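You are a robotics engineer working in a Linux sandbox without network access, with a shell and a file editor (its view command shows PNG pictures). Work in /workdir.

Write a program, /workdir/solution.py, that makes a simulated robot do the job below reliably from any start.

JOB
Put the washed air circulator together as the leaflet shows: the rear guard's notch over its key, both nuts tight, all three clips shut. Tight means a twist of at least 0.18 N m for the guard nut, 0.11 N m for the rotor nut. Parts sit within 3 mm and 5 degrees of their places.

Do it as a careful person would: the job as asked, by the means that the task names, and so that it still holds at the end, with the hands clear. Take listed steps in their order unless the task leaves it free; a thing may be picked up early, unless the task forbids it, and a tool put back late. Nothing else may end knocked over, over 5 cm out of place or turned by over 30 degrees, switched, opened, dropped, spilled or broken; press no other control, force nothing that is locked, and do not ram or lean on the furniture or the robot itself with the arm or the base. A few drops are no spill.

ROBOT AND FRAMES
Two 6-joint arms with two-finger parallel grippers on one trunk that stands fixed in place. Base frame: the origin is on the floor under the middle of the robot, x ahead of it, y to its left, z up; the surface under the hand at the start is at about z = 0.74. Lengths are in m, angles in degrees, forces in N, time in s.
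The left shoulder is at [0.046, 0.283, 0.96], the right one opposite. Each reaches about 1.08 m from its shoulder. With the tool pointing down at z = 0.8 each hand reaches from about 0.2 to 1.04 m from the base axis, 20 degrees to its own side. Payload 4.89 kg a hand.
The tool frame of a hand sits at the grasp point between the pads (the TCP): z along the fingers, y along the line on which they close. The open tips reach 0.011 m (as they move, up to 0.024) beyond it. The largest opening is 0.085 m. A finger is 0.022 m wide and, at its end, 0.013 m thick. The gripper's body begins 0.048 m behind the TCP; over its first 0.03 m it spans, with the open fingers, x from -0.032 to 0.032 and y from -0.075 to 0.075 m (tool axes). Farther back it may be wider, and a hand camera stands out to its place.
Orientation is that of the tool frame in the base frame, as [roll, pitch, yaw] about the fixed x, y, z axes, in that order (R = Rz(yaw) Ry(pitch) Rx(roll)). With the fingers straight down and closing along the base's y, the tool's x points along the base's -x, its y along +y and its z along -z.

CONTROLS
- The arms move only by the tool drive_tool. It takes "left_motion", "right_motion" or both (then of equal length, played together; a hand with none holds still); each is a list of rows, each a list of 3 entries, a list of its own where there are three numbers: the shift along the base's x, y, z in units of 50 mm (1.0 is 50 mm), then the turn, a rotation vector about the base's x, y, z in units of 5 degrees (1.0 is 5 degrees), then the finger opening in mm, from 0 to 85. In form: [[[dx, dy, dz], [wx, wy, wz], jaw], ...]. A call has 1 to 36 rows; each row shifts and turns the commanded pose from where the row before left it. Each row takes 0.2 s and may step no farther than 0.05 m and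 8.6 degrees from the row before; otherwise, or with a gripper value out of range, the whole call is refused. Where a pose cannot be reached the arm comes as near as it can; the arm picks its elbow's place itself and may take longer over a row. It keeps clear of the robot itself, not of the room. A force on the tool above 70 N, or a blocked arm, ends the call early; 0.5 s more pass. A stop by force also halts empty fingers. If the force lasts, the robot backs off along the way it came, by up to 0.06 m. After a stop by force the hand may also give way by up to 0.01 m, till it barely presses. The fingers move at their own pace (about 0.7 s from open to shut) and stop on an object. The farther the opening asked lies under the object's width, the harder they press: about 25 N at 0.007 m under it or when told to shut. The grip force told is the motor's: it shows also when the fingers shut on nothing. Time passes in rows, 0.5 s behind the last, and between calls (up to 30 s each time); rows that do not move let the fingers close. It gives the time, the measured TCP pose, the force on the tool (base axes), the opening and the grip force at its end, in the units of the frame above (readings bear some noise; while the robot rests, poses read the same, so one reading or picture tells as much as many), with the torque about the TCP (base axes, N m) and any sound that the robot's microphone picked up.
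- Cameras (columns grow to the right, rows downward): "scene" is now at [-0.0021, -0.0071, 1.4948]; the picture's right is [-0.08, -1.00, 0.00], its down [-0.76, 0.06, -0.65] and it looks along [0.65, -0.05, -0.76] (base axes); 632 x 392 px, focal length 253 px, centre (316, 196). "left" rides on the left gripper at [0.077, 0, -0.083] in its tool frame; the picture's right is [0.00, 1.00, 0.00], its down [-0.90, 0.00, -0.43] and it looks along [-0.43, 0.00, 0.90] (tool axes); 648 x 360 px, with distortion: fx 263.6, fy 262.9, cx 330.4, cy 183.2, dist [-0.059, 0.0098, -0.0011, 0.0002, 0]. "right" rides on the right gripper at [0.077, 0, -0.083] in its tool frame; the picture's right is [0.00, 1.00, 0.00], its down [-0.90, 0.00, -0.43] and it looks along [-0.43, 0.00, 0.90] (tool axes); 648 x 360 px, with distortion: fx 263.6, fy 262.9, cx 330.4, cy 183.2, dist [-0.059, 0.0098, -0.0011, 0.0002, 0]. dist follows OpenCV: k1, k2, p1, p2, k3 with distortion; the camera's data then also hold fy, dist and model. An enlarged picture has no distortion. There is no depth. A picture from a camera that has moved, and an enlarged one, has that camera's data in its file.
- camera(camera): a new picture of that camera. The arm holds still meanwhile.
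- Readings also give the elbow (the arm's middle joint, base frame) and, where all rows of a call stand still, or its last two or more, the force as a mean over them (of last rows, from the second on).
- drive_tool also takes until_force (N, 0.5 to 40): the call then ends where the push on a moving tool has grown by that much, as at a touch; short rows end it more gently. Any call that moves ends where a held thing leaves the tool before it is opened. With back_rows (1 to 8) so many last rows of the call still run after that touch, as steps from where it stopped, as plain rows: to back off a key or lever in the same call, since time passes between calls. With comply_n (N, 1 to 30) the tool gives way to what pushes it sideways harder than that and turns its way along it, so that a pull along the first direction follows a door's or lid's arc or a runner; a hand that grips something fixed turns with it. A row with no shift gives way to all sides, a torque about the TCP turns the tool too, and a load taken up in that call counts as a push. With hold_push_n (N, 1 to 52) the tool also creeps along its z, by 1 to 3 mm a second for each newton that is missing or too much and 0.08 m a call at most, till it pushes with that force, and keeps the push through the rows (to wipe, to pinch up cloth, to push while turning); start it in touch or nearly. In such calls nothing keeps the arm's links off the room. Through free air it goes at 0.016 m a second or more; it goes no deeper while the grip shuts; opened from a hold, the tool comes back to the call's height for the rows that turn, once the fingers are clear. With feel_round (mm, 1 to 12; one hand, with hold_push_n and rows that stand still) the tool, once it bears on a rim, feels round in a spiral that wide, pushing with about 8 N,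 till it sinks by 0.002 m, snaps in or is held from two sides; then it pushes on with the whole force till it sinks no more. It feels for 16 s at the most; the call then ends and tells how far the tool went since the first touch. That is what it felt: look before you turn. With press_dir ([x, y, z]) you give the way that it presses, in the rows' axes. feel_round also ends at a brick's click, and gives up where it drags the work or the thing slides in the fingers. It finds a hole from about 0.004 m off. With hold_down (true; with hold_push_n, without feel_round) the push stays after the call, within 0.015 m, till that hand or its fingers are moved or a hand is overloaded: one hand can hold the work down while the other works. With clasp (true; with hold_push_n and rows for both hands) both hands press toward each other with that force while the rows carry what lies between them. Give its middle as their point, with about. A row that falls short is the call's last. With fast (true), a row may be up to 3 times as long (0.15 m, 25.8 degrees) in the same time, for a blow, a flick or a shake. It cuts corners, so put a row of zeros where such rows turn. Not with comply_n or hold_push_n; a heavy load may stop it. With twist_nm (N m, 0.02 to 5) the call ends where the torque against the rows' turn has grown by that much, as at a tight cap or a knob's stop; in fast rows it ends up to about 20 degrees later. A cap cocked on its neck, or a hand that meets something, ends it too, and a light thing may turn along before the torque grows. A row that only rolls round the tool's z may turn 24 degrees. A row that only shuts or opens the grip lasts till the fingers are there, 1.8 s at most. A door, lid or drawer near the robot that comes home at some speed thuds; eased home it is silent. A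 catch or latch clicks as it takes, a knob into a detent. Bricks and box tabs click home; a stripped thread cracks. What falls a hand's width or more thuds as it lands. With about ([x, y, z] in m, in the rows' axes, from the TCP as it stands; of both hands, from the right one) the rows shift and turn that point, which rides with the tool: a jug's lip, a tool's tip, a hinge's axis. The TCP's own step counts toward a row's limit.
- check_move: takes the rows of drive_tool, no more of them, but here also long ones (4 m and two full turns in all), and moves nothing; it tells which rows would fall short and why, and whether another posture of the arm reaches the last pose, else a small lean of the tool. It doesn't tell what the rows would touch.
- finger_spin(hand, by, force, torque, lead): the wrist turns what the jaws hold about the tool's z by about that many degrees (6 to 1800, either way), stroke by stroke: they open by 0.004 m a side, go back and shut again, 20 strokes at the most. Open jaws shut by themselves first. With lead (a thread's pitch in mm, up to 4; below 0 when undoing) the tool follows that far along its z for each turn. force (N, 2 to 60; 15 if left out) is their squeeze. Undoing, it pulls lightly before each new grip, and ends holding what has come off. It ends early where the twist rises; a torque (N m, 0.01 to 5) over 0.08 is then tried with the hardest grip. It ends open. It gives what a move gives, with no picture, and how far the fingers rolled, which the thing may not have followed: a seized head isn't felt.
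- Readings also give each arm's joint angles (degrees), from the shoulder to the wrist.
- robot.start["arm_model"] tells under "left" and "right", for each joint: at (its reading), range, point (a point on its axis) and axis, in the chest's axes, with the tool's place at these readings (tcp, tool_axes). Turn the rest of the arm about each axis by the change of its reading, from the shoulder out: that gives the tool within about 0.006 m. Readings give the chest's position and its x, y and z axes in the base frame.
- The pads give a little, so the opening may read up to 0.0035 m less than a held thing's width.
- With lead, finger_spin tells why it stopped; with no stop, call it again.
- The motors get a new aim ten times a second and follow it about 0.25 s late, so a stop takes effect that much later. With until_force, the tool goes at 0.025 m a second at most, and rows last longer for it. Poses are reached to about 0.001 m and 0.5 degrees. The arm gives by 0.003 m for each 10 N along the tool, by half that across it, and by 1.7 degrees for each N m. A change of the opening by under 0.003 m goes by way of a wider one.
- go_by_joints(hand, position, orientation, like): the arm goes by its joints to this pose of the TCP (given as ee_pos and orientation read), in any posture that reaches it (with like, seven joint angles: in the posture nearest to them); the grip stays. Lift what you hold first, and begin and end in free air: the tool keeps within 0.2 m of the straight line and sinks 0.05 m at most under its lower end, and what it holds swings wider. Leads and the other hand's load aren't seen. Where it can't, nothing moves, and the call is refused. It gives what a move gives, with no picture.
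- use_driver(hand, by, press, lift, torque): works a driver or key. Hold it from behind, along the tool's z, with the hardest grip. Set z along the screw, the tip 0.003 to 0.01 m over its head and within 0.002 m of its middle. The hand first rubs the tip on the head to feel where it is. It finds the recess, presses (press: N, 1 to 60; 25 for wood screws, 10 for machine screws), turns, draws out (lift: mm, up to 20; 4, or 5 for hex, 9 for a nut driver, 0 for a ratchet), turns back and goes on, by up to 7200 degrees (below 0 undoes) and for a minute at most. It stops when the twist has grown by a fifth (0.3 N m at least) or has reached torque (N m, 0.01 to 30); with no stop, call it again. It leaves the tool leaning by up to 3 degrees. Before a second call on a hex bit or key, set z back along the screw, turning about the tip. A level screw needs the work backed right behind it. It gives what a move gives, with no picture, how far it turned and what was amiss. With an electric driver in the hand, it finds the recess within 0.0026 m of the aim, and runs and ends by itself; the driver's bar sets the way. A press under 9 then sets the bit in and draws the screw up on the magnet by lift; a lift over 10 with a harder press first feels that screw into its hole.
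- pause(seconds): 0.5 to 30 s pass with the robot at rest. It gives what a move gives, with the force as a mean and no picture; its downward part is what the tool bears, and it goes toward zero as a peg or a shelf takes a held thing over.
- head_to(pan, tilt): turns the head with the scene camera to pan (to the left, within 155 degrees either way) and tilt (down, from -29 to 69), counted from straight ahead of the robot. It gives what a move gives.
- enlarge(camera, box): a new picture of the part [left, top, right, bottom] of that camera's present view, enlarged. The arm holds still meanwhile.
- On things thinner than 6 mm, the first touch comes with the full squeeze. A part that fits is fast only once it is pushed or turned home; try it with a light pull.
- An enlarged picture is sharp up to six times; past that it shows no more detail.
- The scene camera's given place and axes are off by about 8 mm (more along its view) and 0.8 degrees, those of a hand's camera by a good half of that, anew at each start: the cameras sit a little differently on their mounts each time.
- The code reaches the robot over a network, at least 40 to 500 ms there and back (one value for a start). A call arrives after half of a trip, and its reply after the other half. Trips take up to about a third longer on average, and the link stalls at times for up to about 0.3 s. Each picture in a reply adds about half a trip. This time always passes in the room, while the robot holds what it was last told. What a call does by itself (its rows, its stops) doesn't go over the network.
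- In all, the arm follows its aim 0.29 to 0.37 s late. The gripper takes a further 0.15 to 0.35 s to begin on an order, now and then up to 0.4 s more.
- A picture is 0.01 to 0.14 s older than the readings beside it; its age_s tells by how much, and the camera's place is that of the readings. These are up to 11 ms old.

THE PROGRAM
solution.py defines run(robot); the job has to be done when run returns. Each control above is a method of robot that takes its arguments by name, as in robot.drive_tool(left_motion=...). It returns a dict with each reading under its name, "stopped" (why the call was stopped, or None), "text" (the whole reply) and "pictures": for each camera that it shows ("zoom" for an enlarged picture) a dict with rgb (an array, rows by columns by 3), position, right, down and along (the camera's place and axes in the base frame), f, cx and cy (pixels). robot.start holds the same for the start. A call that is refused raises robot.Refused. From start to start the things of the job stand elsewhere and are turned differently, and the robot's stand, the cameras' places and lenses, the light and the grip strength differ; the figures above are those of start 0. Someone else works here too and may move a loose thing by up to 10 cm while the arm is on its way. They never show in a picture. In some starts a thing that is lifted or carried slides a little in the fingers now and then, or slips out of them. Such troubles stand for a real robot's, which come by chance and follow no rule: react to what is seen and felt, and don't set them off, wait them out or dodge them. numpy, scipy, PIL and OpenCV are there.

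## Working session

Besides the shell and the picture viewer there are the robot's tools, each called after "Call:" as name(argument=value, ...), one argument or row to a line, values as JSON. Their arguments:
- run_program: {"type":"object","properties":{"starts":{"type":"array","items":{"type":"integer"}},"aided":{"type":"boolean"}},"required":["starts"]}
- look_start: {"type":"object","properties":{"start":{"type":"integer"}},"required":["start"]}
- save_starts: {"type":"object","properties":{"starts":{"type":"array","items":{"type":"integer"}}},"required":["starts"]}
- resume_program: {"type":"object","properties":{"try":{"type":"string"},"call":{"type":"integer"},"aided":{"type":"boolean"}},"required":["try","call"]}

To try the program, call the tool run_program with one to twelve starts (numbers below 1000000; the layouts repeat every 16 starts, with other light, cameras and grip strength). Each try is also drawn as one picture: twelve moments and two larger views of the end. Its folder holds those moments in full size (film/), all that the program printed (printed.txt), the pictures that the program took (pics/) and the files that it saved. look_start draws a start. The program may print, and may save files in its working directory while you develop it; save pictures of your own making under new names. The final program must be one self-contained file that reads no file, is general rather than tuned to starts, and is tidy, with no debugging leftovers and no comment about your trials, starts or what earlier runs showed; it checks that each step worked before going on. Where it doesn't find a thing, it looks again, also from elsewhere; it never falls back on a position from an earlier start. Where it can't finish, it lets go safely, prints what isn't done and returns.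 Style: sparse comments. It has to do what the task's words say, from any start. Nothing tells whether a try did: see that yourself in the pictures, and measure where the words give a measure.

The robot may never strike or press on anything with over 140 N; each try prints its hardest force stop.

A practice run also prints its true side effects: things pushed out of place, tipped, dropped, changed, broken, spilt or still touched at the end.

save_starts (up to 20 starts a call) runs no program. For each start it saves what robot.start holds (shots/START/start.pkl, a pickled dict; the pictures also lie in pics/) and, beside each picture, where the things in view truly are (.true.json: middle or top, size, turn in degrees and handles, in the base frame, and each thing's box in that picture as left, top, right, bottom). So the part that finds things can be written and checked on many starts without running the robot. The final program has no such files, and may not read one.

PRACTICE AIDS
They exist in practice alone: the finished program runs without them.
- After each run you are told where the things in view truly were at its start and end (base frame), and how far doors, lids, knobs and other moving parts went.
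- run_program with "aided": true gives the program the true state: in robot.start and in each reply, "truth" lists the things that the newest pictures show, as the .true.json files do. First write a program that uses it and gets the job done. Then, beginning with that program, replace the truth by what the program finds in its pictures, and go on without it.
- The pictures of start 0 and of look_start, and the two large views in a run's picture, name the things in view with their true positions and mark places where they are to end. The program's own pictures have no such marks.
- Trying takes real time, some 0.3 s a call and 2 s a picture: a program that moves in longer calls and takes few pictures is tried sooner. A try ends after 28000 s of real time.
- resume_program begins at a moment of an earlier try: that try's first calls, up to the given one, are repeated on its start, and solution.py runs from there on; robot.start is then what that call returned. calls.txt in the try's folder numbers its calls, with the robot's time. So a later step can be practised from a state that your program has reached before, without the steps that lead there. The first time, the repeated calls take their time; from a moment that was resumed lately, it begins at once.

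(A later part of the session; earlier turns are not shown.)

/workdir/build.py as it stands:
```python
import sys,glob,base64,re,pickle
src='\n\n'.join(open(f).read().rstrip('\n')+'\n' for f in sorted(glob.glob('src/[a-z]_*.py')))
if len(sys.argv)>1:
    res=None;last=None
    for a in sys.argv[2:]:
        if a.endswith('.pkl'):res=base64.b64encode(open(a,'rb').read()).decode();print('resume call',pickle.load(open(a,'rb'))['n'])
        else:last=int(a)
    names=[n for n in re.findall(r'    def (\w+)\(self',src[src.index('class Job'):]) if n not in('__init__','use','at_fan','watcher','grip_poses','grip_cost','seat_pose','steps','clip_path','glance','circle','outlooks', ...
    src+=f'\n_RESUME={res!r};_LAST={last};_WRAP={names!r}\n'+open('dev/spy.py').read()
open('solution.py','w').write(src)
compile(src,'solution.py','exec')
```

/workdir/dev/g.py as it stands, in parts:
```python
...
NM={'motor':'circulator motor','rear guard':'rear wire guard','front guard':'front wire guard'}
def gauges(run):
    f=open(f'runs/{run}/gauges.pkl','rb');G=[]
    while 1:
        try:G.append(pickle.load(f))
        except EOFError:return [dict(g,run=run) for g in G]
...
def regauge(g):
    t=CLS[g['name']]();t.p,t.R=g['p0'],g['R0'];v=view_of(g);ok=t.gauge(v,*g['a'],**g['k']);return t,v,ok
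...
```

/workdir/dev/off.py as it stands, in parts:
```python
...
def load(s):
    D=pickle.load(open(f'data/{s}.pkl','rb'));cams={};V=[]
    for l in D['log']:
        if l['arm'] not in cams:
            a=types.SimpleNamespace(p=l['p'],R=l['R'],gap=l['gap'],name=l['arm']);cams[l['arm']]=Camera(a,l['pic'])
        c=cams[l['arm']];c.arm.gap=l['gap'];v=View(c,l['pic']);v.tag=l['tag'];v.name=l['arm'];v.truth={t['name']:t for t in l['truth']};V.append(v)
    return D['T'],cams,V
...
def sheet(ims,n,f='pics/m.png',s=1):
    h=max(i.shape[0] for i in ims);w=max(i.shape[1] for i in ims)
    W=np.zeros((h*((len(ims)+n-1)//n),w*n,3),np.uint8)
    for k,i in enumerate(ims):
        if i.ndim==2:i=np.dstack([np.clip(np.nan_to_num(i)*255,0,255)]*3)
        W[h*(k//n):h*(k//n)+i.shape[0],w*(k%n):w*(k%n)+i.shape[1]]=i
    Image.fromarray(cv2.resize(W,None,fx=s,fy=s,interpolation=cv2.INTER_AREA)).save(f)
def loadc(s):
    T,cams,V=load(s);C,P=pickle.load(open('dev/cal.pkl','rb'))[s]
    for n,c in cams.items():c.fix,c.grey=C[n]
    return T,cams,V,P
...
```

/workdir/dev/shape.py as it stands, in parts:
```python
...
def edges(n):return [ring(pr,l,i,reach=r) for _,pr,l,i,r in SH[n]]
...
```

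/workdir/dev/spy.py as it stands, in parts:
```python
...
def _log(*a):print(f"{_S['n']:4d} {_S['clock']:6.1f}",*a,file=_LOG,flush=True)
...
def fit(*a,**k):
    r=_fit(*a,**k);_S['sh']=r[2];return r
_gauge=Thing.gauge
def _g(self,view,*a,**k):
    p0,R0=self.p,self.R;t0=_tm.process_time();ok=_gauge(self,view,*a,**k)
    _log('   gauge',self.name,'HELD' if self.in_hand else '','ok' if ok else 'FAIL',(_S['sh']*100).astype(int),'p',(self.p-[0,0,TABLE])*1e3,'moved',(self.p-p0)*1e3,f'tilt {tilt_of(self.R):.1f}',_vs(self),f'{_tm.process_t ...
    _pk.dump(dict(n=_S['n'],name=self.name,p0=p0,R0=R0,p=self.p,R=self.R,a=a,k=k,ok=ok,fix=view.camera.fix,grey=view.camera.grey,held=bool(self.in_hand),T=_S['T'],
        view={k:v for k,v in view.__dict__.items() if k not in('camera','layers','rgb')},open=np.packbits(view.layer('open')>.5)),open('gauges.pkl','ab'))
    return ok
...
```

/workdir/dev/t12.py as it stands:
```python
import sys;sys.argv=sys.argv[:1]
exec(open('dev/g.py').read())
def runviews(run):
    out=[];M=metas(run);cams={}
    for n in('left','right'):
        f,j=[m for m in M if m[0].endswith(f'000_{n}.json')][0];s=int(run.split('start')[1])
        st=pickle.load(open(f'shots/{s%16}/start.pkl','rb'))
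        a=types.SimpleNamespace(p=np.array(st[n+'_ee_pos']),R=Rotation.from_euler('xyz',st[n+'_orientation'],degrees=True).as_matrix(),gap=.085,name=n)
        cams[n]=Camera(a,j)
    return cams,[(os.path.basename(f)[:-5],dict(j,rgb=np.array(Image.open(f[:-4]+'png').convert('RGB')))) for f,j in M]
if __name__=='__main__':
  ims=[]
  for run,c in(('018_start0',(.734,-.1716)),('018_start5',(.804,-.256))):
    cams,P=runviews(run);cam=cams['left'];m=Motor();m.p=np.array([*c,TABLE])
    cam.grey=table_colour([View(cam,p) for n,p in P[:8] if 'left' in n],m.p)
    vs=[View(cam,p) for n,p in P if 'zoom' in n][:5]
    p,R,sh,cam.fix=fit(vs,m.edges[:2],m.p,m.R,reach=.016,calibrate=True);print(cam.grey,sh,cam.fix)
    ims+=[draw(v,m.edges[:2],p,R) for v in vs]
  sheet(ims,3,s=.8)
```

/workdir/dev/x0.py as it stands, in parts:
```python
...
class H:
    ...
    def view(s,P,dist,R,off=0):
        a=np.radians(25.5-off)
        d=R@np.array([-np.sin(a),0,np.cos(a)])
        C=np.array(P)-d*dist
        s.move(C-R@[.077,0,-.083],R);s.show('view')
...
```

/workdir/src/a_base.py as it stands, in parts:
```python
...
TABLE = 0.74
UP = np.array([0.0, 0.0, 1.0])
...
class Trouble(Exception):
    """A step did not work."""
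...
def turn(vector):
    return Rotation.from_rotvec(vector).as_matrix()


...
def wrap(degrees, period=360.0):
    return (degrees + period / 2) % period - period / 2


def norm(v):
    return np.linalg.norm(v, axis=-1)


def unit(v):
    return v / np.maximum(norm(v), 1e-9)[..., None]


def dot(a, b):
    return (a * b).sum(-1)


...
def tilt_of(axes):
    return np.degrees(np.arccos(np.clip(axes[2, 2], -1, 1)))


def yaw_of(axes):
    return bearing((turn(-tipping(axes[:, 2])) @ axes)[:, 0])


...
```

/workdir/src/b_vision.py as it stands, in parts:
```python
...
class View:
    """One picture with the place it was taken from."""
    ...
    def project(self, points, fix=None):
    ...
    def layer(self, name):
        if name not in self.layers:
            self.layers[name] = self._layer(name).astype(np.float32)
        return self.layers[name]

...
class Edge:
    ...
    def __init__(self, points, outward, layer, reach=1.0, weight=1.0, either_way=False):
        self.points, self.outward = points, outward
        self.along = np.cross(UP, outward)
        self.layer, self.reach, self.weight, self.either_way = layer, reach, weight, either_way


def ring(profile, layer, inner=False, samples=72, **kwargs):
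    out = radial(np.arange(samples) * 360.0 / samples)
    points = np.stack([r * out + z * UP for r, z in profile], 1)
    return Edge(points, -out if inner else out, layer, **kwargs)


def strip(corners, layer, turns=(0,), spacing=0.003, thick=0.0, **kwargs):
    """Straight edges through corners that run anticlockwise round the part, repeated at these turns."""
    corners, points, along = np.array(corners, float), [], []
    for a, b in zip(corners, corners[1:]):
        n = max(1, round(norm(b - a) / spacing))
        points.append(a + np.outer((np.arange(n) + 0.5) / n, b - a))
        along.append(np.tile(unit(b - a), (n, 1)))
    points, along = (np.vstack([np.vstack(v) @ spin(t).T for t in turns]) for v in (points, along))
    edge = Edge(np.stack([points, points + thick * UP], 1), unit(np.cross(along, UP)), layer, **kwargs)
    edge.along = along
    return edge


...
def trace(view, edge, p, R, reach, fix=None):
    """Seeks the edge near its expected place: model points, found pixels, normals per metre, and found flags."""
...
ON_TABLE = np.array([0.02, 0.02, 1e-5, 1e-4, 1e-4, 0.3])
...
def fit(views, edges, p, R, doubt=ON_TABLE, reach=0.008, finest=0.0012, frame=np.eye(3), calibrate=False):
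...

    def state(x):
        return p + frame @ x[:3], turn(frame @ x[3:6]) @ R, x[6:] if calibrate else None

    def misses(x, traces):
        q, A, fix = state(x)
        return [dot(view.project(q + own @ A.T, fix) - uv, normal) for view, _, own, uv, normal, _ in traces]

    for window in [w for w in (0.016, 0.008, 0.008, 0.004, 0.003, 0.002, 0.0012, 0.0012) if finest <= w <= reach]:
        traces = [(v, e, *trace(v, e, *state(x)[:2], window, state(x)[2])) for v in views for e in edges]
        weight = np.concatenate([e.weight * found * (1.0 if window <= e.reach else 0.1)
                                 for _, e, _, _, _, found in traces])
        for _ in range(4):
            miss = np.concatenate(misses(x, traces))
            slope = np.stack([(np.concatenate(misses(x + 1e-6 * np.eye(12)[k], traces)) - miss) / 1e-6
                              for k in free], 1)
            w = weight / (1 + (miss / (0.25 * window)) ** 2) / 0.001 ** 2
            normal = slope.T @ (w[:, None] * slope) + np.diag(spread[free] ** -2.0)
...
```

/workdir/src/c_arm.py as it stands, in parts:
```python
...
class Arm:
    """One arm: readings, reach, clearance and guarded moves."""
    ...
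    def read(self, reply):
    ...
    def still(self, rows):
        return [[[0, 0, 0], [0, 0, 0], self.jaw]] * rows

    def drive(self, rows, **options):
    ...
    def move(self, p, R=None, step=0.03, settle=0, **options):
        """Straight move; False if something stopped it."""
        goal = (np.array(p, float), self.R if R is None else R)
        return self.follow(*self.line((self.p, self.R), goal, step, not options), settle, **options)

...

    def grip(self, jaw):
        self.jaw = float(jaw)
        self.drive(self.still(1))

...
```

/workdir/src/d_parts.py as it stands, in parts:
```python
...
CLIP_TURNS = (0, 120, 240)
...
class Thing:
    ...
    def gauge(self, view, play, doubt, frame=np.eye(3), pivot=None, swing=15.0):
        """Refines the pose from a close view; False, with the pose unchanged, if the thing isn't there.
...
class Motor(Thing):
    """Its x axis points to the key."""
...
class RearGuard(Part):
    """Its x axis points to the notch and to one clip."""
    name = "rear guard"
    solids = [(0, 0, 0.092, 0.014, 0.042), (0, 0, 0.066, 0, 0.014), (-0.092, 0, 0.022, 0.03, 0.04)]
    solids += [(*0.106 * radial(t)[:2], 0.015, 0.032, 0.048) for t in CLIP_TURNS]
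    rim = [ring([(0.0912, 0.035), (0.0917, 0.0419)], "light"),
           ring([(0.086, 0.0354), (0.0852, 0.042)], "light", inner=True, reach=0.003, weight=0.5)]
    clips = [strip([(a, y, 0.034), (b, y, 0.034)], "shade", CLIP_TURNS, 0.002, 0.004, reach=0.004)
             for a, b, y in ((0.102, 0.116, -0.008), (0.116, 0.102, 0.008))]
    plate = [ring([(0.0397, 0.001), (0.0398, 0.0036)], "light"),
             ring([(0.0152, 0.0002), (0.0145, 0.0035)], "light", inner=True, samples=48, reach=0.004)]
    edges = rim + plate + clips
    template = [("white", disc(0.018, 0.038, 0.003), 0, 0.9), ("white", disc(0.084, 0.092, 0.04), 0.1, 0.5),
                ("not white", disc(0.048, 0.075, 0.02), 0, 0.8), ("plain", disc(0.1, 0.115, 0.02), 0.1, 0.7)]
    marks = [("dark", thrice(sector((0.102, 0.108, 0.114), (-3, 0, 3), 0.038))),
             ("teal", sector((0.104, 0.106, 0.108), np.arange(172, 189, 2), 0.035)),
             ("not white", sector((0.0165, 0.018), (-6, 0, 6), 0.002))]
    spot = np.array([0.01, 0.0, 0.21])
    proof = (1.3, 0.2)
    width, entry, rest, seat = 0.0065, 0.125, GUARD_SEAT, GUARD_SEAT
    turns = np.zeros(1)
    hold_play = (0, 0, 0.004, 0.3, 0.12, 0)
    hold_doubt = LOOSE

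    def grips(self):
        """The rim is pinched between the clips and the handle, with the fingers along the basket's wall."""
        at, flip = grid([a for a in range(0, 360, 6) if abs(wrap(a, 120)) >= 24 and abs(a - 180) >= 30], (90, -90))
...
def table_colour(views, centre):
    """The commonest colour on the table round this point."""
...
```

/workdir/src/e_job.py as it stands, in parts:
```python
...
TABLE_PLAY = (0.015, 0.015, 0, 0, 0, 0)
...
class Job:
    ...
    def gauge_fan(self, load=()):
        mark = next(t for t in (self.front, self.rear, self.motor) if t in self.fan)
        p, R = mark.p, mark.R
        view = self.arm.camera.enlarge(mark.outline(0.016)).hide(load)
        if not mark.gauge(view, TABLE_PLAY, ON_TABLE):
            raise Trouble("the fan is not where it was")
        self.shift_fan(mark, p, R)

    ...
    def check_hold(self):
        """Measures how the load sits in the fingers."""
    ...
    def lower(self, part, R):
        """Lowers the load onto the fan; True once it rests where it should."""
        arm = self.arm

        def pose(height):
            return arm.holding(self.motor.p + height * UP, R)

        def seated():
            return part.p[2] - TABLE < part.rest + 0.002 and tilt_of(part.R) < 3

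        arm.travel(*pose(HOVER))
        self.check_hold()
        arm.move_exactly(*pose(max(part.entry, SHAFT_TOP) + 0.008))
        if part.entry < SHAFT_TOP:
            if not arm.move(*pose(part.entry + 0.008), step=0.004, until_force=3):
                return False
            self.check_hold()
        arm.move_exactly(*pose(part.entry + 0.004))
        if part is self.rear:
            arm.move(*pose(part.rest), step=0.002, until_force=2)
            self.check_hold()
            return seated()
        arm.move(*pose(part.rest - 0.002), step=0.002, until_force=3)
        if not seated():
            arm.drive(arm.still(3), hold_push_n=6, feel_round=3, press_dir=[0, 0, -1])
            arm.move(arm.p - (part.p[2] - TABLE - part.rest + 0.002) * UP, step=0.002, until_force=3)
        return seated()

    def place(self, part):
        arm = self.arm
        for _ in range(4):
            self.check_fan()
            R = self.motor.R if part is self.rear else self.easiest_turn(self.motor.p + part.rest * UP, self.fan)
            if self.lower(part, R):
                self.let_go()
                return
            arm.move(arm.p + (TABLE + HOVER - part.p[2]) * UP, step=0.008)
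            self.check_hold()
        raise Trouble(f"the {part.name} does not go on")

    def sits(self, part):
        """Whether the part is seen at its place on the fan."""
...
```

View /workdir/pics/m.png

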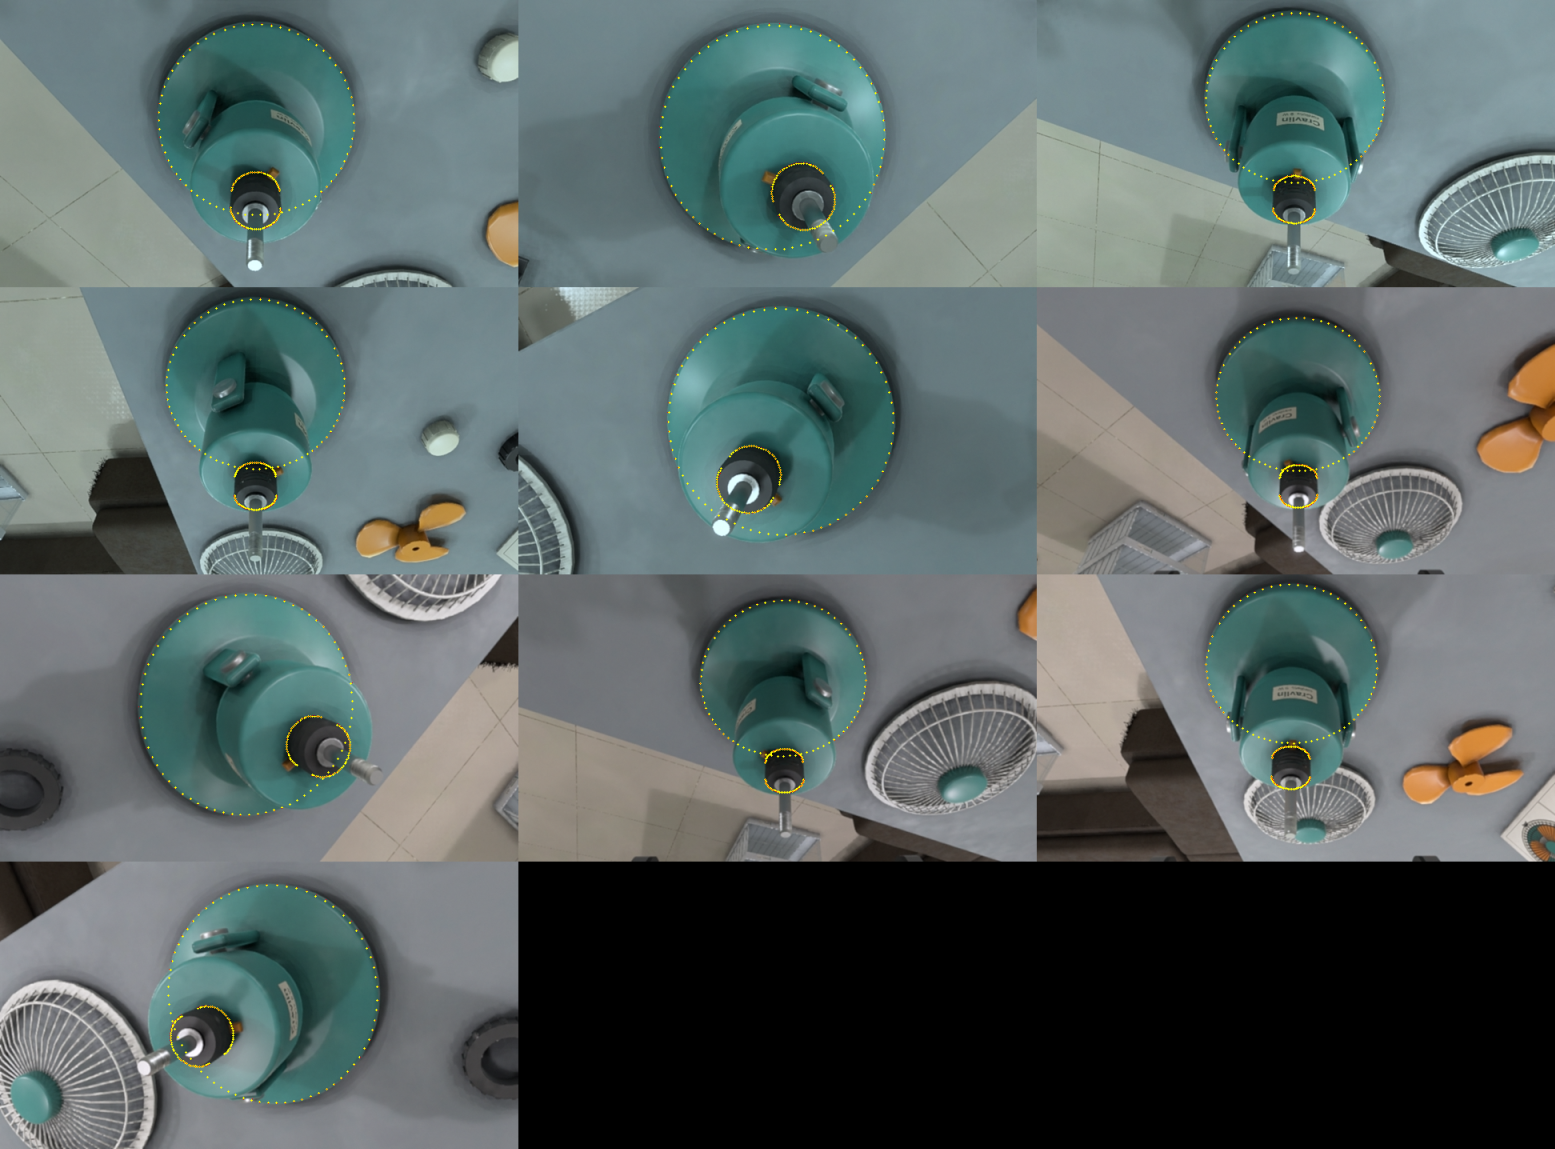

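```bash
cd /workdir && cat > dev/t13.py <<'E'
__name__='x';exec(open('dev/t12.py').read())
cams,P=runviews('018_start0');cam=cams['left'];m=Motor();m.p=np.array([.734,-.1716,TABLE])
cam.grey=table_colour([View(cam,p) for n,p in P[:8] if 'left' in n],m.p)
vs=[View(cam,p) for n,p in P if 'zoom' in n][:5]
p,R,sh,cam.fix=fit(vs,m.edges[:2],m.p,m.R,reach=.016,calibrate=True)
for v in vs[:2]:
  for w in (.0012,.003):
    own,uv,n,f=trace(v,m.edges[0],p,R,w);print(f.mean(),(dot(v.project(p+own@R.T)-uv,n)*1e3)[f].round(1)[::2])
print(pickle.load(open('dev/cal.pkl','rb'))[0],p)
v=vs[0];sheet([v.layer('green')*2,v.layer('light')*.8],2)
E
python3 dev/t13.py
```

```text
0.75 [-0.6 -0.4 -0.4 -0.4 -0.4 -0.4 -0.5 -0.5 -0.6 -0.7 -0.9 -0.9 -0.9 -0.7 -1.  -1.1 -1.2 -1.  -1.2 -1.1 -0.9 -0.9 -0.7 -0.8 -0.8 -0.7 -0.7]
0.75 [-0.6 -0.4 -0.4 -0.4 -0.4 -0.4 -0.5 -0.5 -0.6 -0.7 -0.9 -0.9 -0.9 -0.7 -1.  -1.2 -1.2 -1.1 -1.2 -1.1 -0.9 -0.9 -0.7 -0.8 -0.8 -0.7 -0.7]
0.8194444444444444 [-0.9 -0.9 -1.1 -1.1 -1.2 -1.2 -1.2 -1.2 -1.2 -1.1 -1.1 -1.2 -1.  -1.  -0.9 -0.7 -0.6 -0.5 -0.3 -0.3 -0.3 -0.2 -0.6 -1.6 -0.4 -0.4 -0.6 -0.7 -0.8 -0.9]
0.8194444444444444 [-0.9 -0.9 -1.2 -1.2 -1.3 -1.4 -1.3 -1.4 -1.3 -1.2 -1.2 -1.3 -1.  -1.  -0.9 -0.7 -0.6 -0.5 -0.3 -0.3 -0.3 -0.2 -0.6 -2.  -0.4 -0.4 -0.6 -0.7 -0.8 -0.9]
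({'left': (array([ 0.0004, -0.0044,  0.0132, -0.0013,  0.0063, -0.0021]), array([115.5069, 136.9923, 141.9897], dtype=float32)), 'right': (array([-0.0058, -0.0034, -0.0014, -0.0002, -0.0024,  0.0026]), array([129.4526, 130.6083, 125.3924], dtype=float32))}, {'motor': array([ 0.7366, -0.1735,  0.74  ]), 'rear wire guard': array([ 0.4646, -0.1334,  0.74  ]), 'guard nut': array([0.8013, 0.0977, 0.74  ]), 'rotor nut': array([0.7871, 0.0005, 0.74  ]), 'front wire guard': array([ 1.0108, -0.1836,  0.74  ]), 'rotor': array([0.9508, 0.0228, 0.74  ])}) [ 0.7365 -0.173   0.74  ]
```

View /workdir/pics/m.png

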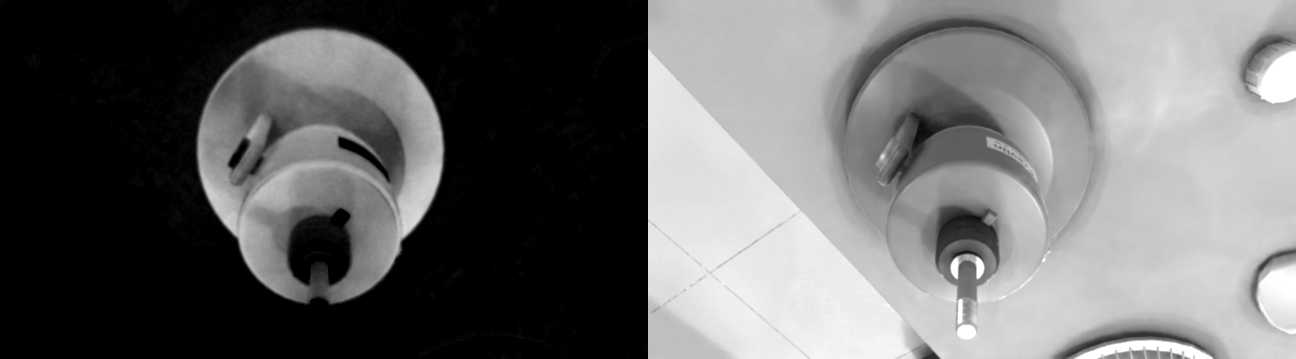

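```bash
cd /workdir && cat > dev/t13.py <<'E'
__name__='x';exec(open('dev/t12.py').read())
cams,P=runviews('018_start0');cam=cams['left'];m=Motor();m.p=np.array([.7366,-.1735,TABLE])
cam.fix,cam.grey=pickle.load(open('dev/cal.pkl','rb'))[0][0]['left']
vs=[View(cam,p) for n,p in P if 'zoom' in n][:5]
T,cs,V,PP=loadc(0);old=[v for v in V if v.tag=='motor' and v.name=='left']
for v in vs+old:
  out=[]
  for e in m.edges:
    own,uv,n,f=trace(v,e,m.p,m.R,.003);r=(dot(v.project(m.p+own)-uv,n)*1e3)[f]
    A=np.c_[np.ones(len(r)),unit(n[f])];out.append(np.linalg.lstsq(A,r,rcond=None)[0].round(2))
  print(v.focal,v.centre,v.position,round(tilt_of(-v.tool_R)),*out)
E
python3 dev/t13.py
```

```text
[482.1 482.1] [325.2 290.6] [ 0.6403 -0.1103  1.0524] 10 [-0.18 -0.17 -0.06] [-0.01 -0.28  0.17] [-0.04 -0.24  0.18]
[572.5 572.5] [359.  293.2] [ 0.7573 -0.0949  1.0678] 10 [-0.29  0.18  0.2 ] [-0.02  0.62  0.52] [-0.13  0.69  0.58]
[405.2 405.2] [326.5 290.7] [ 0.6648 -0.0322  1.0174] 25 [-0.1   0.06 -0.15] [-0.01  0.08  0.31] [-0.14 -0.11  0.36]
[403.2 403.2] [327.3 289.3] [ 0.5789 -0.1638  1.0162] 25 [-0.17 -0.09 -0.49] [-0.07 -0.64 -0.23] [-0.1  -0.56 -0.13]
[576.7 576.7] [291.7 292.8] [ 0.6751 -0.2223  1.0689] 10 [-0.21 -0.02 -0.47] [ 0.25 -0.26 -0.38] [ 0.01  0.05 -0.49]
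[480.7 480.7] [326.1 286.8] [ 0.6431 -0.1149  1.0537] 10 [-0.2  -0.22  0.05] [ 0.02 -0.14  0.25] [-0.05 -0.2   0.21]
[492.3 492.3] [340.7 262.3] [ 0.7596 -0.0979  1.0689] 10 [-0.31  0.06  0.32] [-0.1   0.62  0.61] [-0.15  0.6   0.72]
[450.7 450.7] [323.3 324.3] [ 0.6653 -0.0349  1.0177] 25 [-0.13  0.07 -0.38] [-0.12  0.17 -0.06] [-0.15  0.02  0.05]
[450.7 450.7] [323.3 324.3] [ 0.5816 -0.1648  1.0177] 25 [-0.11  0.12 -0.12] [-0.13 -0.52 -0.23] [-0.09 -0.39 -0.01]
[489.9 489.9] [310.7 260.9] [ 0.6785 -0.2246  1.0674] 10 [-0.27  0.32 -0.25] [ 0.23  0.03 -0.39] [ 0.01  0.41 -0.29]
```

```bash
cd /workdir && cat > dev/t13.py <<'E'
__name__='x';exec(open('dev/t12.py').read())
cams,P=runviews('018_start0');cam=cams['left'];m=Motor();m.p=np.array([.734,-.1716,TABLE])
fx,cam.grey=pickle.load(open('dev/cal.pkl','rb'))[0][0]['left']
vs=[View(cam,p) for n,p in P if 'zoom' in n][:5]
for fin in(.016,.008,.004,.003,.002,.0012):
    p,R,sh,f=fit(vs,m.edges[:2],m.p,m.R,reach=.016,finest=fin,calibrate=True);print(fin,p,yaw_of(R),tilt_of(R),sh,f)
E
python3 dev/t13.py
```

```text
0.016 [ 0.7363 -0.1726  0.74  ] 1.8976327066220384 0.0011958778540861132 [0.0111 0.5611] [ 0.0009 -0.0043  0.0065 -0.0055  0.0035  0.0042]
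0.008 [ 0.7365 -0.1729  0.74  ] 1.503795031497405 0.0008847752317401816 [0.0639 0.7972] [ 0.0011 -0.0045  0.0099 -0.0034  0.0031  0.0037]
0.004 [ 0.7366 -0.173   0.74  ] -23.765136324256293 0.000549859393595068 [0. 0.] [ 0.0012 -0.0041  0.0097 -0.0015  0.0029  0.0006]
0.003 [ 0.7365 -0.173   0.74  ] -19.89026969998624 0.00012167697331960511 [0.025  0.6528] [ 0.0012 -0.0045  0.0074 -0.004   0.003   0.0024]
0.002 [ 0.7365 -0.173   0.74  ] -16.1380671270218 9.714278417738027e-05 [0.0083 0.6167] [ 0.0012 -0.004   0.0073 -0.0019  0.003   0.0028]
0.0012 [ 0.7365 -0.173   0.74  ] -6.1380539521714805 0.00024205800387315916 [0.2389 0.7194] [ 0.0014 -0.0033  0.0097  0.0018  0.0021 -0.0002]
```

```bash
cd /workdir && cat > dev/ed.py <<'E'
def sub(f,a,b,n=1):
    f='/workdir/src/'+{'a':'a_base','b':'b_vision','c':'c_arm','d':'d_parts','e':'e_job'}[f]+'.py'
    s=open(f).read();assert a in s,(f,a);open(f,'w').write(s.replace(a,b,n))
def between(f,a,b,new):
    f='/workdir/src/'+{'a':'a_base','b':'b_vision','c':'c_arm','d':'d_parts','e':'e_job'}[f]+'.py'
    s=open(f).read();i=s.index(a);j=s.index(b,i+1) if b else len(s);open(f,'w').write(s[:i]+new+s[j:])
E
python3 - <<'E'
exec(open('dev/ed.py').read())
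sub('b','''        self.along = np.cross(UP, outward)
''','''        self.along, self.round = np.cross(UP, outward), True
''')
sub('b','''    edge.along = along
''','''    edge.along, edge.round = along, False
''')
between('b','    def state(x):','    for window in','''    def state(x, edge=None):
        turning = x[3:6] * [1, 1, not (edge and edge.round)]
        return p + frame @ x[:3], turn(frame @ turning) @ R, x[6:] if calibrate else None

    def miss_of(x, view, edge, own, uv, normal, _):
        q, A, fix = state(x, edge)
        return dot(view.project(q + own @ A.T, fix) - uv, normal)

    def misses(x, traces):
        return [miss_of(x, *traced) for traced in traces]

''')
sub('b','''trace(v, e, *state(x)[:2], window, state(x)[2])''','''trace(v, e, *state(x, e)[:2], window, state(x)[2])''')
between('d','    rim = [ring','    edges = rim','''    rim = [ring([(0.0913, 0.0343), (0.0918, 0.0423)], "light"),
           ring([(0.0861, 0.0355), (0.0856, 0.0391), (0.089, 0.042)], "light", inner=True, reach=0.003, weight=0.5)]
    plate = [ring([(0.0392, 0.0025), (0.0398, 0.0039)], "light"),
             ring([(0.0166, 0.002), (0.0145, 0.0038)], "light", inner=True, samples=48, reach=0.004)]
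    clips = [strip([(a, y, 0.0355), (b, y, 0.0355)], "shade", CLIP_TURNS, 0.0012, 0.0025, reach=0.004)
             for a, b, y in ((0.101, 0.11, -0.0075), (0.11, 0.101, 0.0075))]
''')
sub('d','''    proof = (1.3, 0.2)''','''    proof = (1.2, 0.5)''')
between('e','        if part is self.rear:\n            arm.move(*pose(part.rest)','    def place(self','''        if part is self.rear:
            self.ease_on(*pose(part.rest))
            self.check_hold()
            return seated()
        arm.move(*pose(part.rest - 0.002), step=0.002, until_force=3)
        if not seated():
            arm.drive(arm.still(3), hold_push_n=6, feel_round=3, press_dir=[0, 0, -1])
            arm.move(arm.p - (part.p[2] - TABLE - part.rest + 0.002) * UP, step=0.002, until_force=3)
        return seated()

    def ease_on(self, p, R):
        """Goes down to this pose and gives way to the side that the load is pushed to."""
        arm = self.arm
        free = arm.feel()
        for _ in range(6):
            if arm.move(p, R, step=0.002, until_force=2):
                return
            push = (arm.feel() - free) * [1, 1, 0]
            if norm(push) > 0.7:
                p = p + 0.0007 * unit(push)
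                arm.move([*p[:2], arm.p[2] + 0.0005], R)

''')
sub('c','''    def grip(self, jaw):''','''    def feel(self):
        self.drive(self.still(5))
        return self.force

    def grip(self, jaw):''')
sub('e','''        if not mark.gauge(view, TABLE_PLAY, ON_TABLE):
            raise Trouble("the fan is not where it was")
''','''        if not mark.gauge(view, TABLE_PLAY, ON_TABLE):
            raise Trouble("the fan is not where it was")
''')
s=open('dev/spy.py').read()
s=s.replace("def _g(self","_feel=Arm.feel\ndef _fl(a):\n    r=_feel(a);_log('     feel',r,a.torque*100);return r\nArm.feel=_fl\ndef _g(self")
open('dev/spy.py','w').write(s)
E
python3 dev/t13.py; cat > dev/rg.py <<'E'
__name__='x';exec(open('dev/g.py').read())
np.set_printoptions(precision=1)
name=sys.argv[1]
for run in sys.argv[2:]:
    for g in gauges(run):
        if g['name']!=name:continue
        t,v,ok=regauge(g);sh=fit([v],t.edges,t.p,t.R,np.full(6,1e-6),.0012)[2];d=g['T'].get(NM.get(name,name));e=''
        if d:
            c=t.p+t.R@np.array([-.0095*(t.name=='rear guard'),0,{'motor':.0845,'rear guard':.021}.get(t.name,t.height/2)]);e=f"{(c-d['centre'])*1e3} tt {d['tilt']} {wrap(t.yaw-d['yaw']+90):.1f}"
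        print(run[4:],g['n'],'H' if g['held'] else '-',ok,(sh*100).astype(int),f'tilt {tilt_of(t.R):.1f}',e)
E
python3 dev/rg.py 'rear guard' 018_start1 018_start9 | awk 'NR<7||NR>13'; python3 dev/rg.py motor 018_start9
```

```text
0.016 [ 0.7366 -0.1728  0.74  ] 1.4430840713945514e-23 0.004548003491558912 [0.5333 0.5194] [ 0.0011 -0.0017  0.0142  0.009   0.0024  0.0071]
0.008 [ 0.7367 -0.173   0.74  ] 1.3095089120134608e-24 0.002222054950456443 [0.7111 0.8056] [ 0.0012 -0.0033  0.0141  0.0036  0.0024  0.005 ]
0.004 [ 0.7367 -0.173   0.74  ] 6.452152986996598e-25 0.0009981475695047294 [0.7167 0.7556] [ 0.0014 -0.004   0.0137  0.0003  0.0019  0.0046]
0.003 [ 0.7367 -0.173   0.74  ] 2.1752619008703986e-25 0.0006995444269842676 [0.7278 0.7417] [ 0.0015 -0.0041  0.0137 -0.      0.0016  0.0047]
0.002 [ 0.7367 -0.173   0.74  ] 1.271469137180731e-25 0.0004925534044808292 [0.7306 0.7389] [ 0.0016 -0.0041  0.0137 -0.0002  0.0013  0.0047]
0.0012 [ 0.7367 -0.173   0.74  ] -3.6742295720689814e-26 0.00028341555979601214 [0.7306 0.7306] [ 0.0016 -0.0042  0.0137 -0.0003  0.0012  0.0045]
start1 41 - True [100  93 100  93 100 100] tilt 0.0 [-0.   1.5  0. ] tt 0 0.8
start1 54 - True [ 89  98 100  95  85  95] tilt 0.0 [0.1 2.6 0. ] tt 0 0.8
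start1 60 - True [100  91 100  93 100 100] tilt 0.0 [0.2 1.4 0. ] tt 0 0.8
start1 62 - True [ 88  96 100  95  85  95] tilt 0.0 [0.1 2.9 0. ] tt 0 0.8
start1 68 - True [100  84 100  93 100  95] tilt 0.0 [0.1 1.3 0. ] tt 0 0.8
start1 70 - True [ 90  95 100  95  85  90] tilt 0.0 [0.3 2.5 0. ] tt 0 0.8
start9 41 - True [100  91 100  93  95 100] tilt 0.0 [-1.4 -1.2 -0. ] tt 0 -0.4
start9 54 - True [ 93  95 100  93  78  85] tilt 0.0 [-0.1 -0.7  0. ] tt 0 -0.5
start9 59 H True [ 93 100 100  93  50  71] tilt 0.7 [0.1 0.  0.4] tt 1 -0.2
start9 63 H True [ 82  77 100  93  50  57] tilt 1.5 [-0.5 -1.6  0.7] tt 1 0.2
start9 68 H True [78 40 95 87 50 57] tilt 1.2 [-1.  -1.4 -0. ] tt 1 0.1
start9 72 H True [78 44 95 60 57 50] tilt 2.7 [-0.3 -1.1 -0.2] tt 3 0.2
start9 74 H True [ 86  75 100  93  50  78] tilt 2.6 [-0.3 -1.4  0.6] tt 3 0.2
start9 78 H True [ 88  69 100  93  50  64] tilt 1.0 [-0.4 -1.6 -0.2] tt 1 -0.1
start9 83 H True [78 44 97 91 57 64] tilt 0.8 [-0.9 -1.7 -0.1] tt 1 0.1
start9 86 H True [80 44 97 93 50 57] tilt 2.3 [-0.1 -1.2  0.7] tt 2 -0.2
start9 88 H True [ 84  67 100  91  57  64] tilt 1.3 [-0.4 -1.3 -0.4] tt 1 -0.1
start9 92 H True [ 86  67 100  91  50  71] tilt 0.6 [-0.5 -1.6  0.1] tt 1 0.2
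start9 97 H True [80 46 97 87 57 50] tilt 0.9 [-0.8 -1.1  0. ] tt 1 -0.4
start9 102 H True [80 46 95 64 57 78] tilt 1.6 [-0.7 -1.6 -0.1] tt 2 0.1
start9 104 H True [84 69 98 93 50 57] tilt 1.2 [-0.  -1.3  0.5] tt 1 -0.3
start9 108 H True [80 57 97 93 50 64] tilt 0.2 [-0.8 -0.8 -0.2] tt 0 -0.1
start9 112 H True [80 48 95 91 50 71] tilt 1.0 [-0.8 -1.6  0.8] tt 1 -0.1
start9 116 H True [82 51 97 77 64 78] tilt 1.1 [-0.8 -1.8  0.6] tt 1 0.1
start9 118 H True [80 65 97 93 64 35] tilt 0.9 [-0.1 -1.3  0.1] tt 1 0.2
start9 127 - True [100  91 100  93  95 100] tilt 0.0 [-1.3 -1.8  0. ] tt 0 -0.3
start9 129 - True [ 85  76 100  93  85  85] tilt 0.0 [-0.5 -2.2  0. ] tt 0 -0.4
start9 135 - True [100  88 100  93  95 100] tilt 0.0 [-0.9 -1.7  0. ] tt 0 -0.3
start9 137 - True [ 88  76 100  93  78  92] tilt 0.0 [-0.7 -2.3  0. ] tt 0 -0.4
start9 143 - True [100  90 100  93  95 100] tilt 0.0 [-1.2 -1.4  0. ] tt 0 -0.3
start9 145 - True [ 89  71 100  91  85  85] tilt 0.0 [-0.8 -1.9  0. ] tt 0 -0.4
start9 153 - True [100  87 100  93  95 100] tilt 0.0 [-1.3 -1.5 -0. ] tt 0 -0.4
start9 155 - True [ 85  73 100  93  64  92] tilt 0.0 [-0.5 -2.3  0. ] tt 0 -0.4
start9 161 - True [100  90 100  93  95 100] tilt 0.0 [-1.  -1.5 -0. ] tt 0 -0.3
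start9 163 - True [ 90  73 100  93  78  92] tilt 0.0 [-0.4 -2.2  0. ] tt 0 -0.5
start9 169 - True [100  91 100  93  95 100] tilt 0.0 [-1.3 -1.3 -0. ] tt 0 -0.3
start9 61 - True [65 83 83] tilt 0.0 [-0.8 -1.7  0.5] tt 0 0.6
start9 76 - True [65 90 80] tilt 0.0 [-0.8 -0.5  0.5] tt 0 4.4
start9 90 - True [68 91 80] tilt 0.0 [-0.7 -0.5  0.5] tt 0 5.9
start9 106 - True [68 90 83] tilt 0.0 [-1.  -0.5  0.5] tt 0 8.4
```

```bash
cd /workdir && python3 build.py spy
```

```text
(no output)
```

Call:
run_program(
  starts=[0,1,3,4,5,10],
  aided=true,
)

```text
start 0: the program ran to its end; ended at 499 s after 155 calls; force stops 0; side effects: none; picture: runs/019_start0/film.png
truly, at the start (base frame, m): circulator motor middle [0.736, -0.174, 0.824], turned -160.0 degrees; rear wire guard middle [0.466, -0.124, 0.761], turned -14.0 degrees; rotor middle [0.948, 0.027, 0.754], turned 51.0 degrees; front wire guard middle [1.011, -0.184, 0.769], turned 89.0 degrees; guard nut middle [0.807, 0.096, 0.748], turned -70.0 degrees; rotor nut middle [0.786, 0.001, 0.751], turned 145.0 degrees; leaflet middle [0.795, 0.26, 0.873], turned 0.0 degrees; lower guard clip middle [0.437, -0.237, 0.777], turned to -0.0 degrees (shut 90.0, open 0.0); right guard clip middle [0.567, -0.104, 0.777], turned to -0.0 degrees (shut 90.0, open 0.0); left guard clip middle [0.386, -0.058, 0.777], turned to -0.0 degrees (shut 90.0, open 0.0)
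truly, at the end (base frame, m): circulator motor middle [0.735, -0.174, 0.824], turned -160.0 degrees; rear wire guard middle [0.738, -0.183, 0.866], turned -160.0 degrees; rotor middle [0.948, 0.027, 0.754], turned 51.0 degrees; front wire guard middle [1.011, -0.184, 0.769], turned 89.0 degrees; guard nut middle [0.735, -0.174, 0.856], turned -89.0 degrees; rotor nut middle [0.786, 0.001, 0.751], turned 145.0 degrees; right guard clip middle [0.666, -0.257, 0.882], turned to -0.0 degrees (shut 90.0, open 0.0)
truly, parts that move: lower guard clip turns from 90 (shut) to 0 (open) degrees: -0 at the start, -0 to -0 on the way, -0 at the end; right guard clip turns from 90 (shut) to 0 (open) degrees: -0 at the start, -0 to -0 on the way, -0 at the end; left guard clip turns from 90 (shut) to 0 (open) degrees: -0 at the start, -0 to -0 on the way, -0 at the end
Stopped: the guard nut is not tight. Not done: guard nut tight, rotor on, rotor nut on, rotor nut tight, front guard on, clips shut.

start 1: the program ran to its end; ended at 525 s after 155 calls; force stops 0; side effects: none; picture: runs/019_start1/film.png
truly, at the start (base frame, m): circulator motor middle [0.746, 0.141, 0.824], turned 127.0 degrees; rear wire guard middle [0.898, 0.36, 0.761], turned -93.0 degrees; rotor middle [0.929, -0.164, 0.754], turned -90.0 degrees; front wire guard middle [0.73, -0.098, 0.769], turned -17.0 degrees; guard nut middle [0.914, 0.08, 0.748], turned 2.0 degrees; rotor nut middle [0.926, -0.061, 0.751], turned -78.0 degrees; lower guard clip middle [0.781, 0.366, 0.777], turned to -0.0 degrees (shut 90.0, open 0.0)
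truly, at the end (base frame, m): circulator motor middle [0.745, 0.141, 0.824], turned 124.0 degrees; rear wire guard middle [0.738, 0.135, 0.866], turned 124.0 degrees; rotor middle [0.929, -0.164, 0.754], turned -90.0 degrees; front wire guard middle [0.73, -0.098, 0.769], turned -17.0 degrees; guard nut middle [0.745, 0.141, 0.856], turned -21.0 degrees; rotor nut middle [0.926, -0.061, 0.751], turned -78.0 degrees; right guard clip middle [0.649, 0.188, 0.882], turned to -0.0 degrees (shut 90.0, open 0.0)
truly, parts that move: lower guard clip turns from 90 (shut) to 0 (open) degrees: -0 at the start, -0 to -0 on the way, -0 at the end; right guard clip turns from 90 (shut) to 0 (open) degrees: -0 at the start, -0 to -0 on the way, -0 at the end; left guard clip turns from 90 (shut) to 0 (open) degrees: -0 at the start, -0 to -0 on the way, -0 at the end
Stopped: the guard nut is not tight. Not done: guard nut tight, rotor on, rotor nut on, rotor nut tight, front guard on, clips shut.

start 3: the program ran to its end; ended at 930 s after 284 calls; force stops 0; side effects: none; picture: runs/019_start3/film.png
truly, at the start (base frame, m): circulator motor middle [0.687, 0.079, 0.824], turned 90.0 degrees; rear wire guard middle [0.757, 0.38, 0.761], turned 93.0 degrees; rotor middle [0.981, -0.214, 0.754], turned 169.0 degrees; front wire guard middle [0.711, -0.22, 0.769], turned -151.0 degrees; guard nut middle [0.998, 0.23, 0.748], turned -65.0 degrees; rotor nut middle [0.878, 0.025, 0.751], turned 46.0 degrees; left guard clip middle [0.718, 0.285, 0.777], turned to -0.0 degrees (shut 90.0, open 0.0); right guard clip middle [0.707, 0.471, 0.777], turned to -0.0 degrees (shut 90.0, open 0.0)
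truly, at the end (base frame, m): circulator motor middle [0.688, 0.079, 0.824], turned 88.0 degrees; rear wire guard middle [0.679, 0.081, 0.866], turned 88.0 degrees; rotor middle [0.687, 0.075, 0.882], turned -166.0 degrees; front wire guard middle [0.688, 0.079, 0.91], turned -135.0 degrees; guard nut middle [0.688, 0.079, 0.856], turned -86.0 degrees; rotor nut middle [0.688, 0.079, 0.907], turned 25.0 degrees; right guard clip middle [0.644, 0.164, 0.892], turned to 90.0 degrees (shut 90.0, open 0.0)
truly, parts that move: left guard clip turns from 90 (shut) to 0 (open) degrees: -0 at the start, -0 to 90 on the way, 90 at the end; right guard clip turns from 90 (shut) to 0 (open) degrees: -0 at the start, -0 to 90 on the way, 90 at the end; lower guard clip turns from 90 (shut) to 0 (open) degrees: -0 at the start, -0 to 90 on the way, 90 at the end
The air circulator is assembled.

start 4: the program ran to its end; ended at 511 s after 154 calls; force stops 0; side effects: none; picture: runs/019_start4/film.png
truly, at the start (base frame, m): circulator motor middle [0.77, 0.205, 0.824], turned -90.0 degrees; rear wire guard middle [0.787, 0.487, 0.761], turned -158.0 degrees; rotor middle [0.943, -0.097, 0.754], turned 113.0 degrees; front wire guard middle [0.712, -0.111, 0.769], turned 2.0 degrees; guard nut middle [0.65, 0.216, 0.748], turned 31.0 degrees; rotor nut middle [0.878, 0.244, 0.751], turned 89.0 degrees; right guard clip middle [0.716, 0.412, 0.777], turned to -0.0 degrees (shut 90.0, open 0.0); lower guard clip middle [0.743, 0.596, 0.777], turned to -0.0 degrees (shut 90.0, open 0.0); left guard clip middle [0.89, 0.481, 0.777], turned to -0.0 degrees (shut 90.0, open 0.0)
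truly, at the end (base frame, m): circulator motor middle [0.768, 0.205, 0.824], turned -103.0 degrees; rear wire guard middle [0.777, 0.203, 0.866], turned -103.0 degrees; rotor middle [0.943, -0.097, 0.754], turned 113.0 degrees; front wire guard middle [0.712, -0.111, 0.769], turned 2.0 degrees; guard nut middle [0.768, 0.205, 0.856], turned -11.0 degrees; rotor nut middle [0.878, 0.244, 0.751], turned 89.0 degrees; lower guard clip middle [0.663, 0.23, 0.882], turned to -0.0 degrees (shut 90.0, open 0.0)
truly, parts that move: right guard clip turns from 90 (shut) to 0 (open) degrees: -0 at the start, -0 to -0 on the way, -0 at the end; lower guard clip turns from 90 (shut) to 0 (open) degrees: -0 at the start, -0 to -0 on the way, -0 at the end; left guard clip turns from 90 (shut) to 0 (open) degrees: -0 at the start, -0 to -0 on the way, -0 at the end
Stopped: the guard nut is not tight. Not done: guard nut tight, rotor on, rotor nut on, rotor nut tight, front guard on, clips shut.

start 5: the program ran to its end; ended at 514 s after 151 calls; force stops 0; side effects: none; picture: runs/019_start5/film.png
truly, at the start (base frame, m): circulator motor middle [0.804, -0.256, 0.824], turned -99.0 degrees; rear wire guard middle [0.52, -0.171, 0.761], turned -4.0 degrees; rotor middle [0.945, -0.054, 0.754], turned 79.0 degrees; front wire guard middle [1.008, -0.251, 0.769], turned -91.0 degrees; guard nut middle [0.676, -0.174, 0.748], turned -77.0 degrees; rotor nut middle [0.744, -0.045, 0.751], turned 4.0 degrees; lower guard clip middle [0.512, -0.288, 0.777], turned to -0.0 degrees (shut 90.0, open 0.0); right guard clip middle [0.616, -0.134, 0.777], turned to -0.0 degrees (shut 90.0, open 0.0); left guard clip middle [0.43, -0.121, 0.777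], turned to -0.0 degrees (shut 90.0, open 0.0); leaflet middle [0.916, 0.156, 0.873], turned 1.0 degrees
truly, at the end (base frame, m): circulator motor middle [0.804, -0.256, 0.824], turned -100.0 degrees; rear wire guard middle [0.813, -0.259, 0.866], turned -100.0 degrees; rotor middle [0.945, -0.054, 0.754], turned 79.0 degrees; front wire guard middle [1.008, -0.251, 0.769], turned -91.0 degrees; guard nut middle [0.804, -0.256, 0.856], turned -71.0 degrees; rotor nut middle [0.744, -0.045, 0.751], turned 4.0 degrees
truly, parts that move: lower guard clip turns from 90 (shut) to 0 (open) degrees: -0 at the start, -0 to -0 on the way, -0 at the end; right guard clip turns from 90 (shut) to 0 (open) degrees: -0 at the start, -0 to -0 on the way, -0 at the end; left guard clip turns from 90 (shut) to 0 (open) degrees: -0 at the start, -0 to -0 on the way, -0 at the end
Stopped: the guard nut is not tight. Not done: guard nut tight, rotor on, rotor nut on, rotor nut tight, front guard on, clips shut.

start 10: the program ran to its end; ended at 643 s after 238 calls; force stops 0; side effects: none; picture: runs/019_start10/film.png
truly, at the start (base frame, m): circulator motor middle [0.771, -0.07, 0.824], turned 155.0 degrees; rear wire guard middle [0.486, -0.211, 0.761], turned 179.0 degrees; rotor middle [0.967, -0.023, 0.754], turned 2.0 degrees; front wire guard middle [1.061, -0.227, 0.769], turned 11.0 degrees; guard nut middle [0.679, -0.329, 0.748], turned 81.0 degrees; rotor nut middle [0.614, 0.019, 0.751], turned -23.0 degrees; leaflet middle [0.788, 0.163, 0.873], turned 1.0 degrees; lower guard clip middle [0.487, -0.094, 0.777], turned to -0.0 degrees (shut 90.0, open 0.0); right guard clip middle [0.392, -0.254, 0.777], turned to -0.0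 degrees (shut 90.0, open 0.0); left guard clip middle [0.578, -0.256, 0.777], turned to -0.0 degrees (shut 90.0, open 0.0)
truly, at the end (base frame, m): circulator motor middle [0.771, -0.07, 0.824], turned 150.0 degrees; rear wire guard middle [0.766, -0.078, 0.866], turned 150.0 degrees; rotor middle [0.967, -0.021, 0.754], turned 3.0 degrees; front wire guard middle [1.061, -0.227, 0.769], turned 11.0 degrees; guard nut middle [0.771, -0.07, 0.856], turned 73.0 degrees; rotor nut middle [0.614, 0.019, 0.751], turned -23.0 degrees
truly, parts that move: lower guard clip turns from 90 (shut) to 0 (open) degrees: -0 at the start, -0 to -0 on the way, -0 at the end; right guard clip turns from 90 (shut) to 0 (open) degrees: -0 at the start, -0 to -0 on the way, -0 at the end; left guard clip turns from 90 (shut) to 0 (open) degrees: -0 at the start, -0 to -0 on the way, -0 at the end
no clear way for the right arm; looking again
no clear way for the right arm; looking again
no clear way for the right arm; looking again
no clear way for the right arm; looking again
no clear way for the right arm; looking again
the fingers met something at the rotor; looking again
Stopped: the rotor is not on. Not done: rotor on, rotor nut on, rotor nut tight, front guard on, clips shut.
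```

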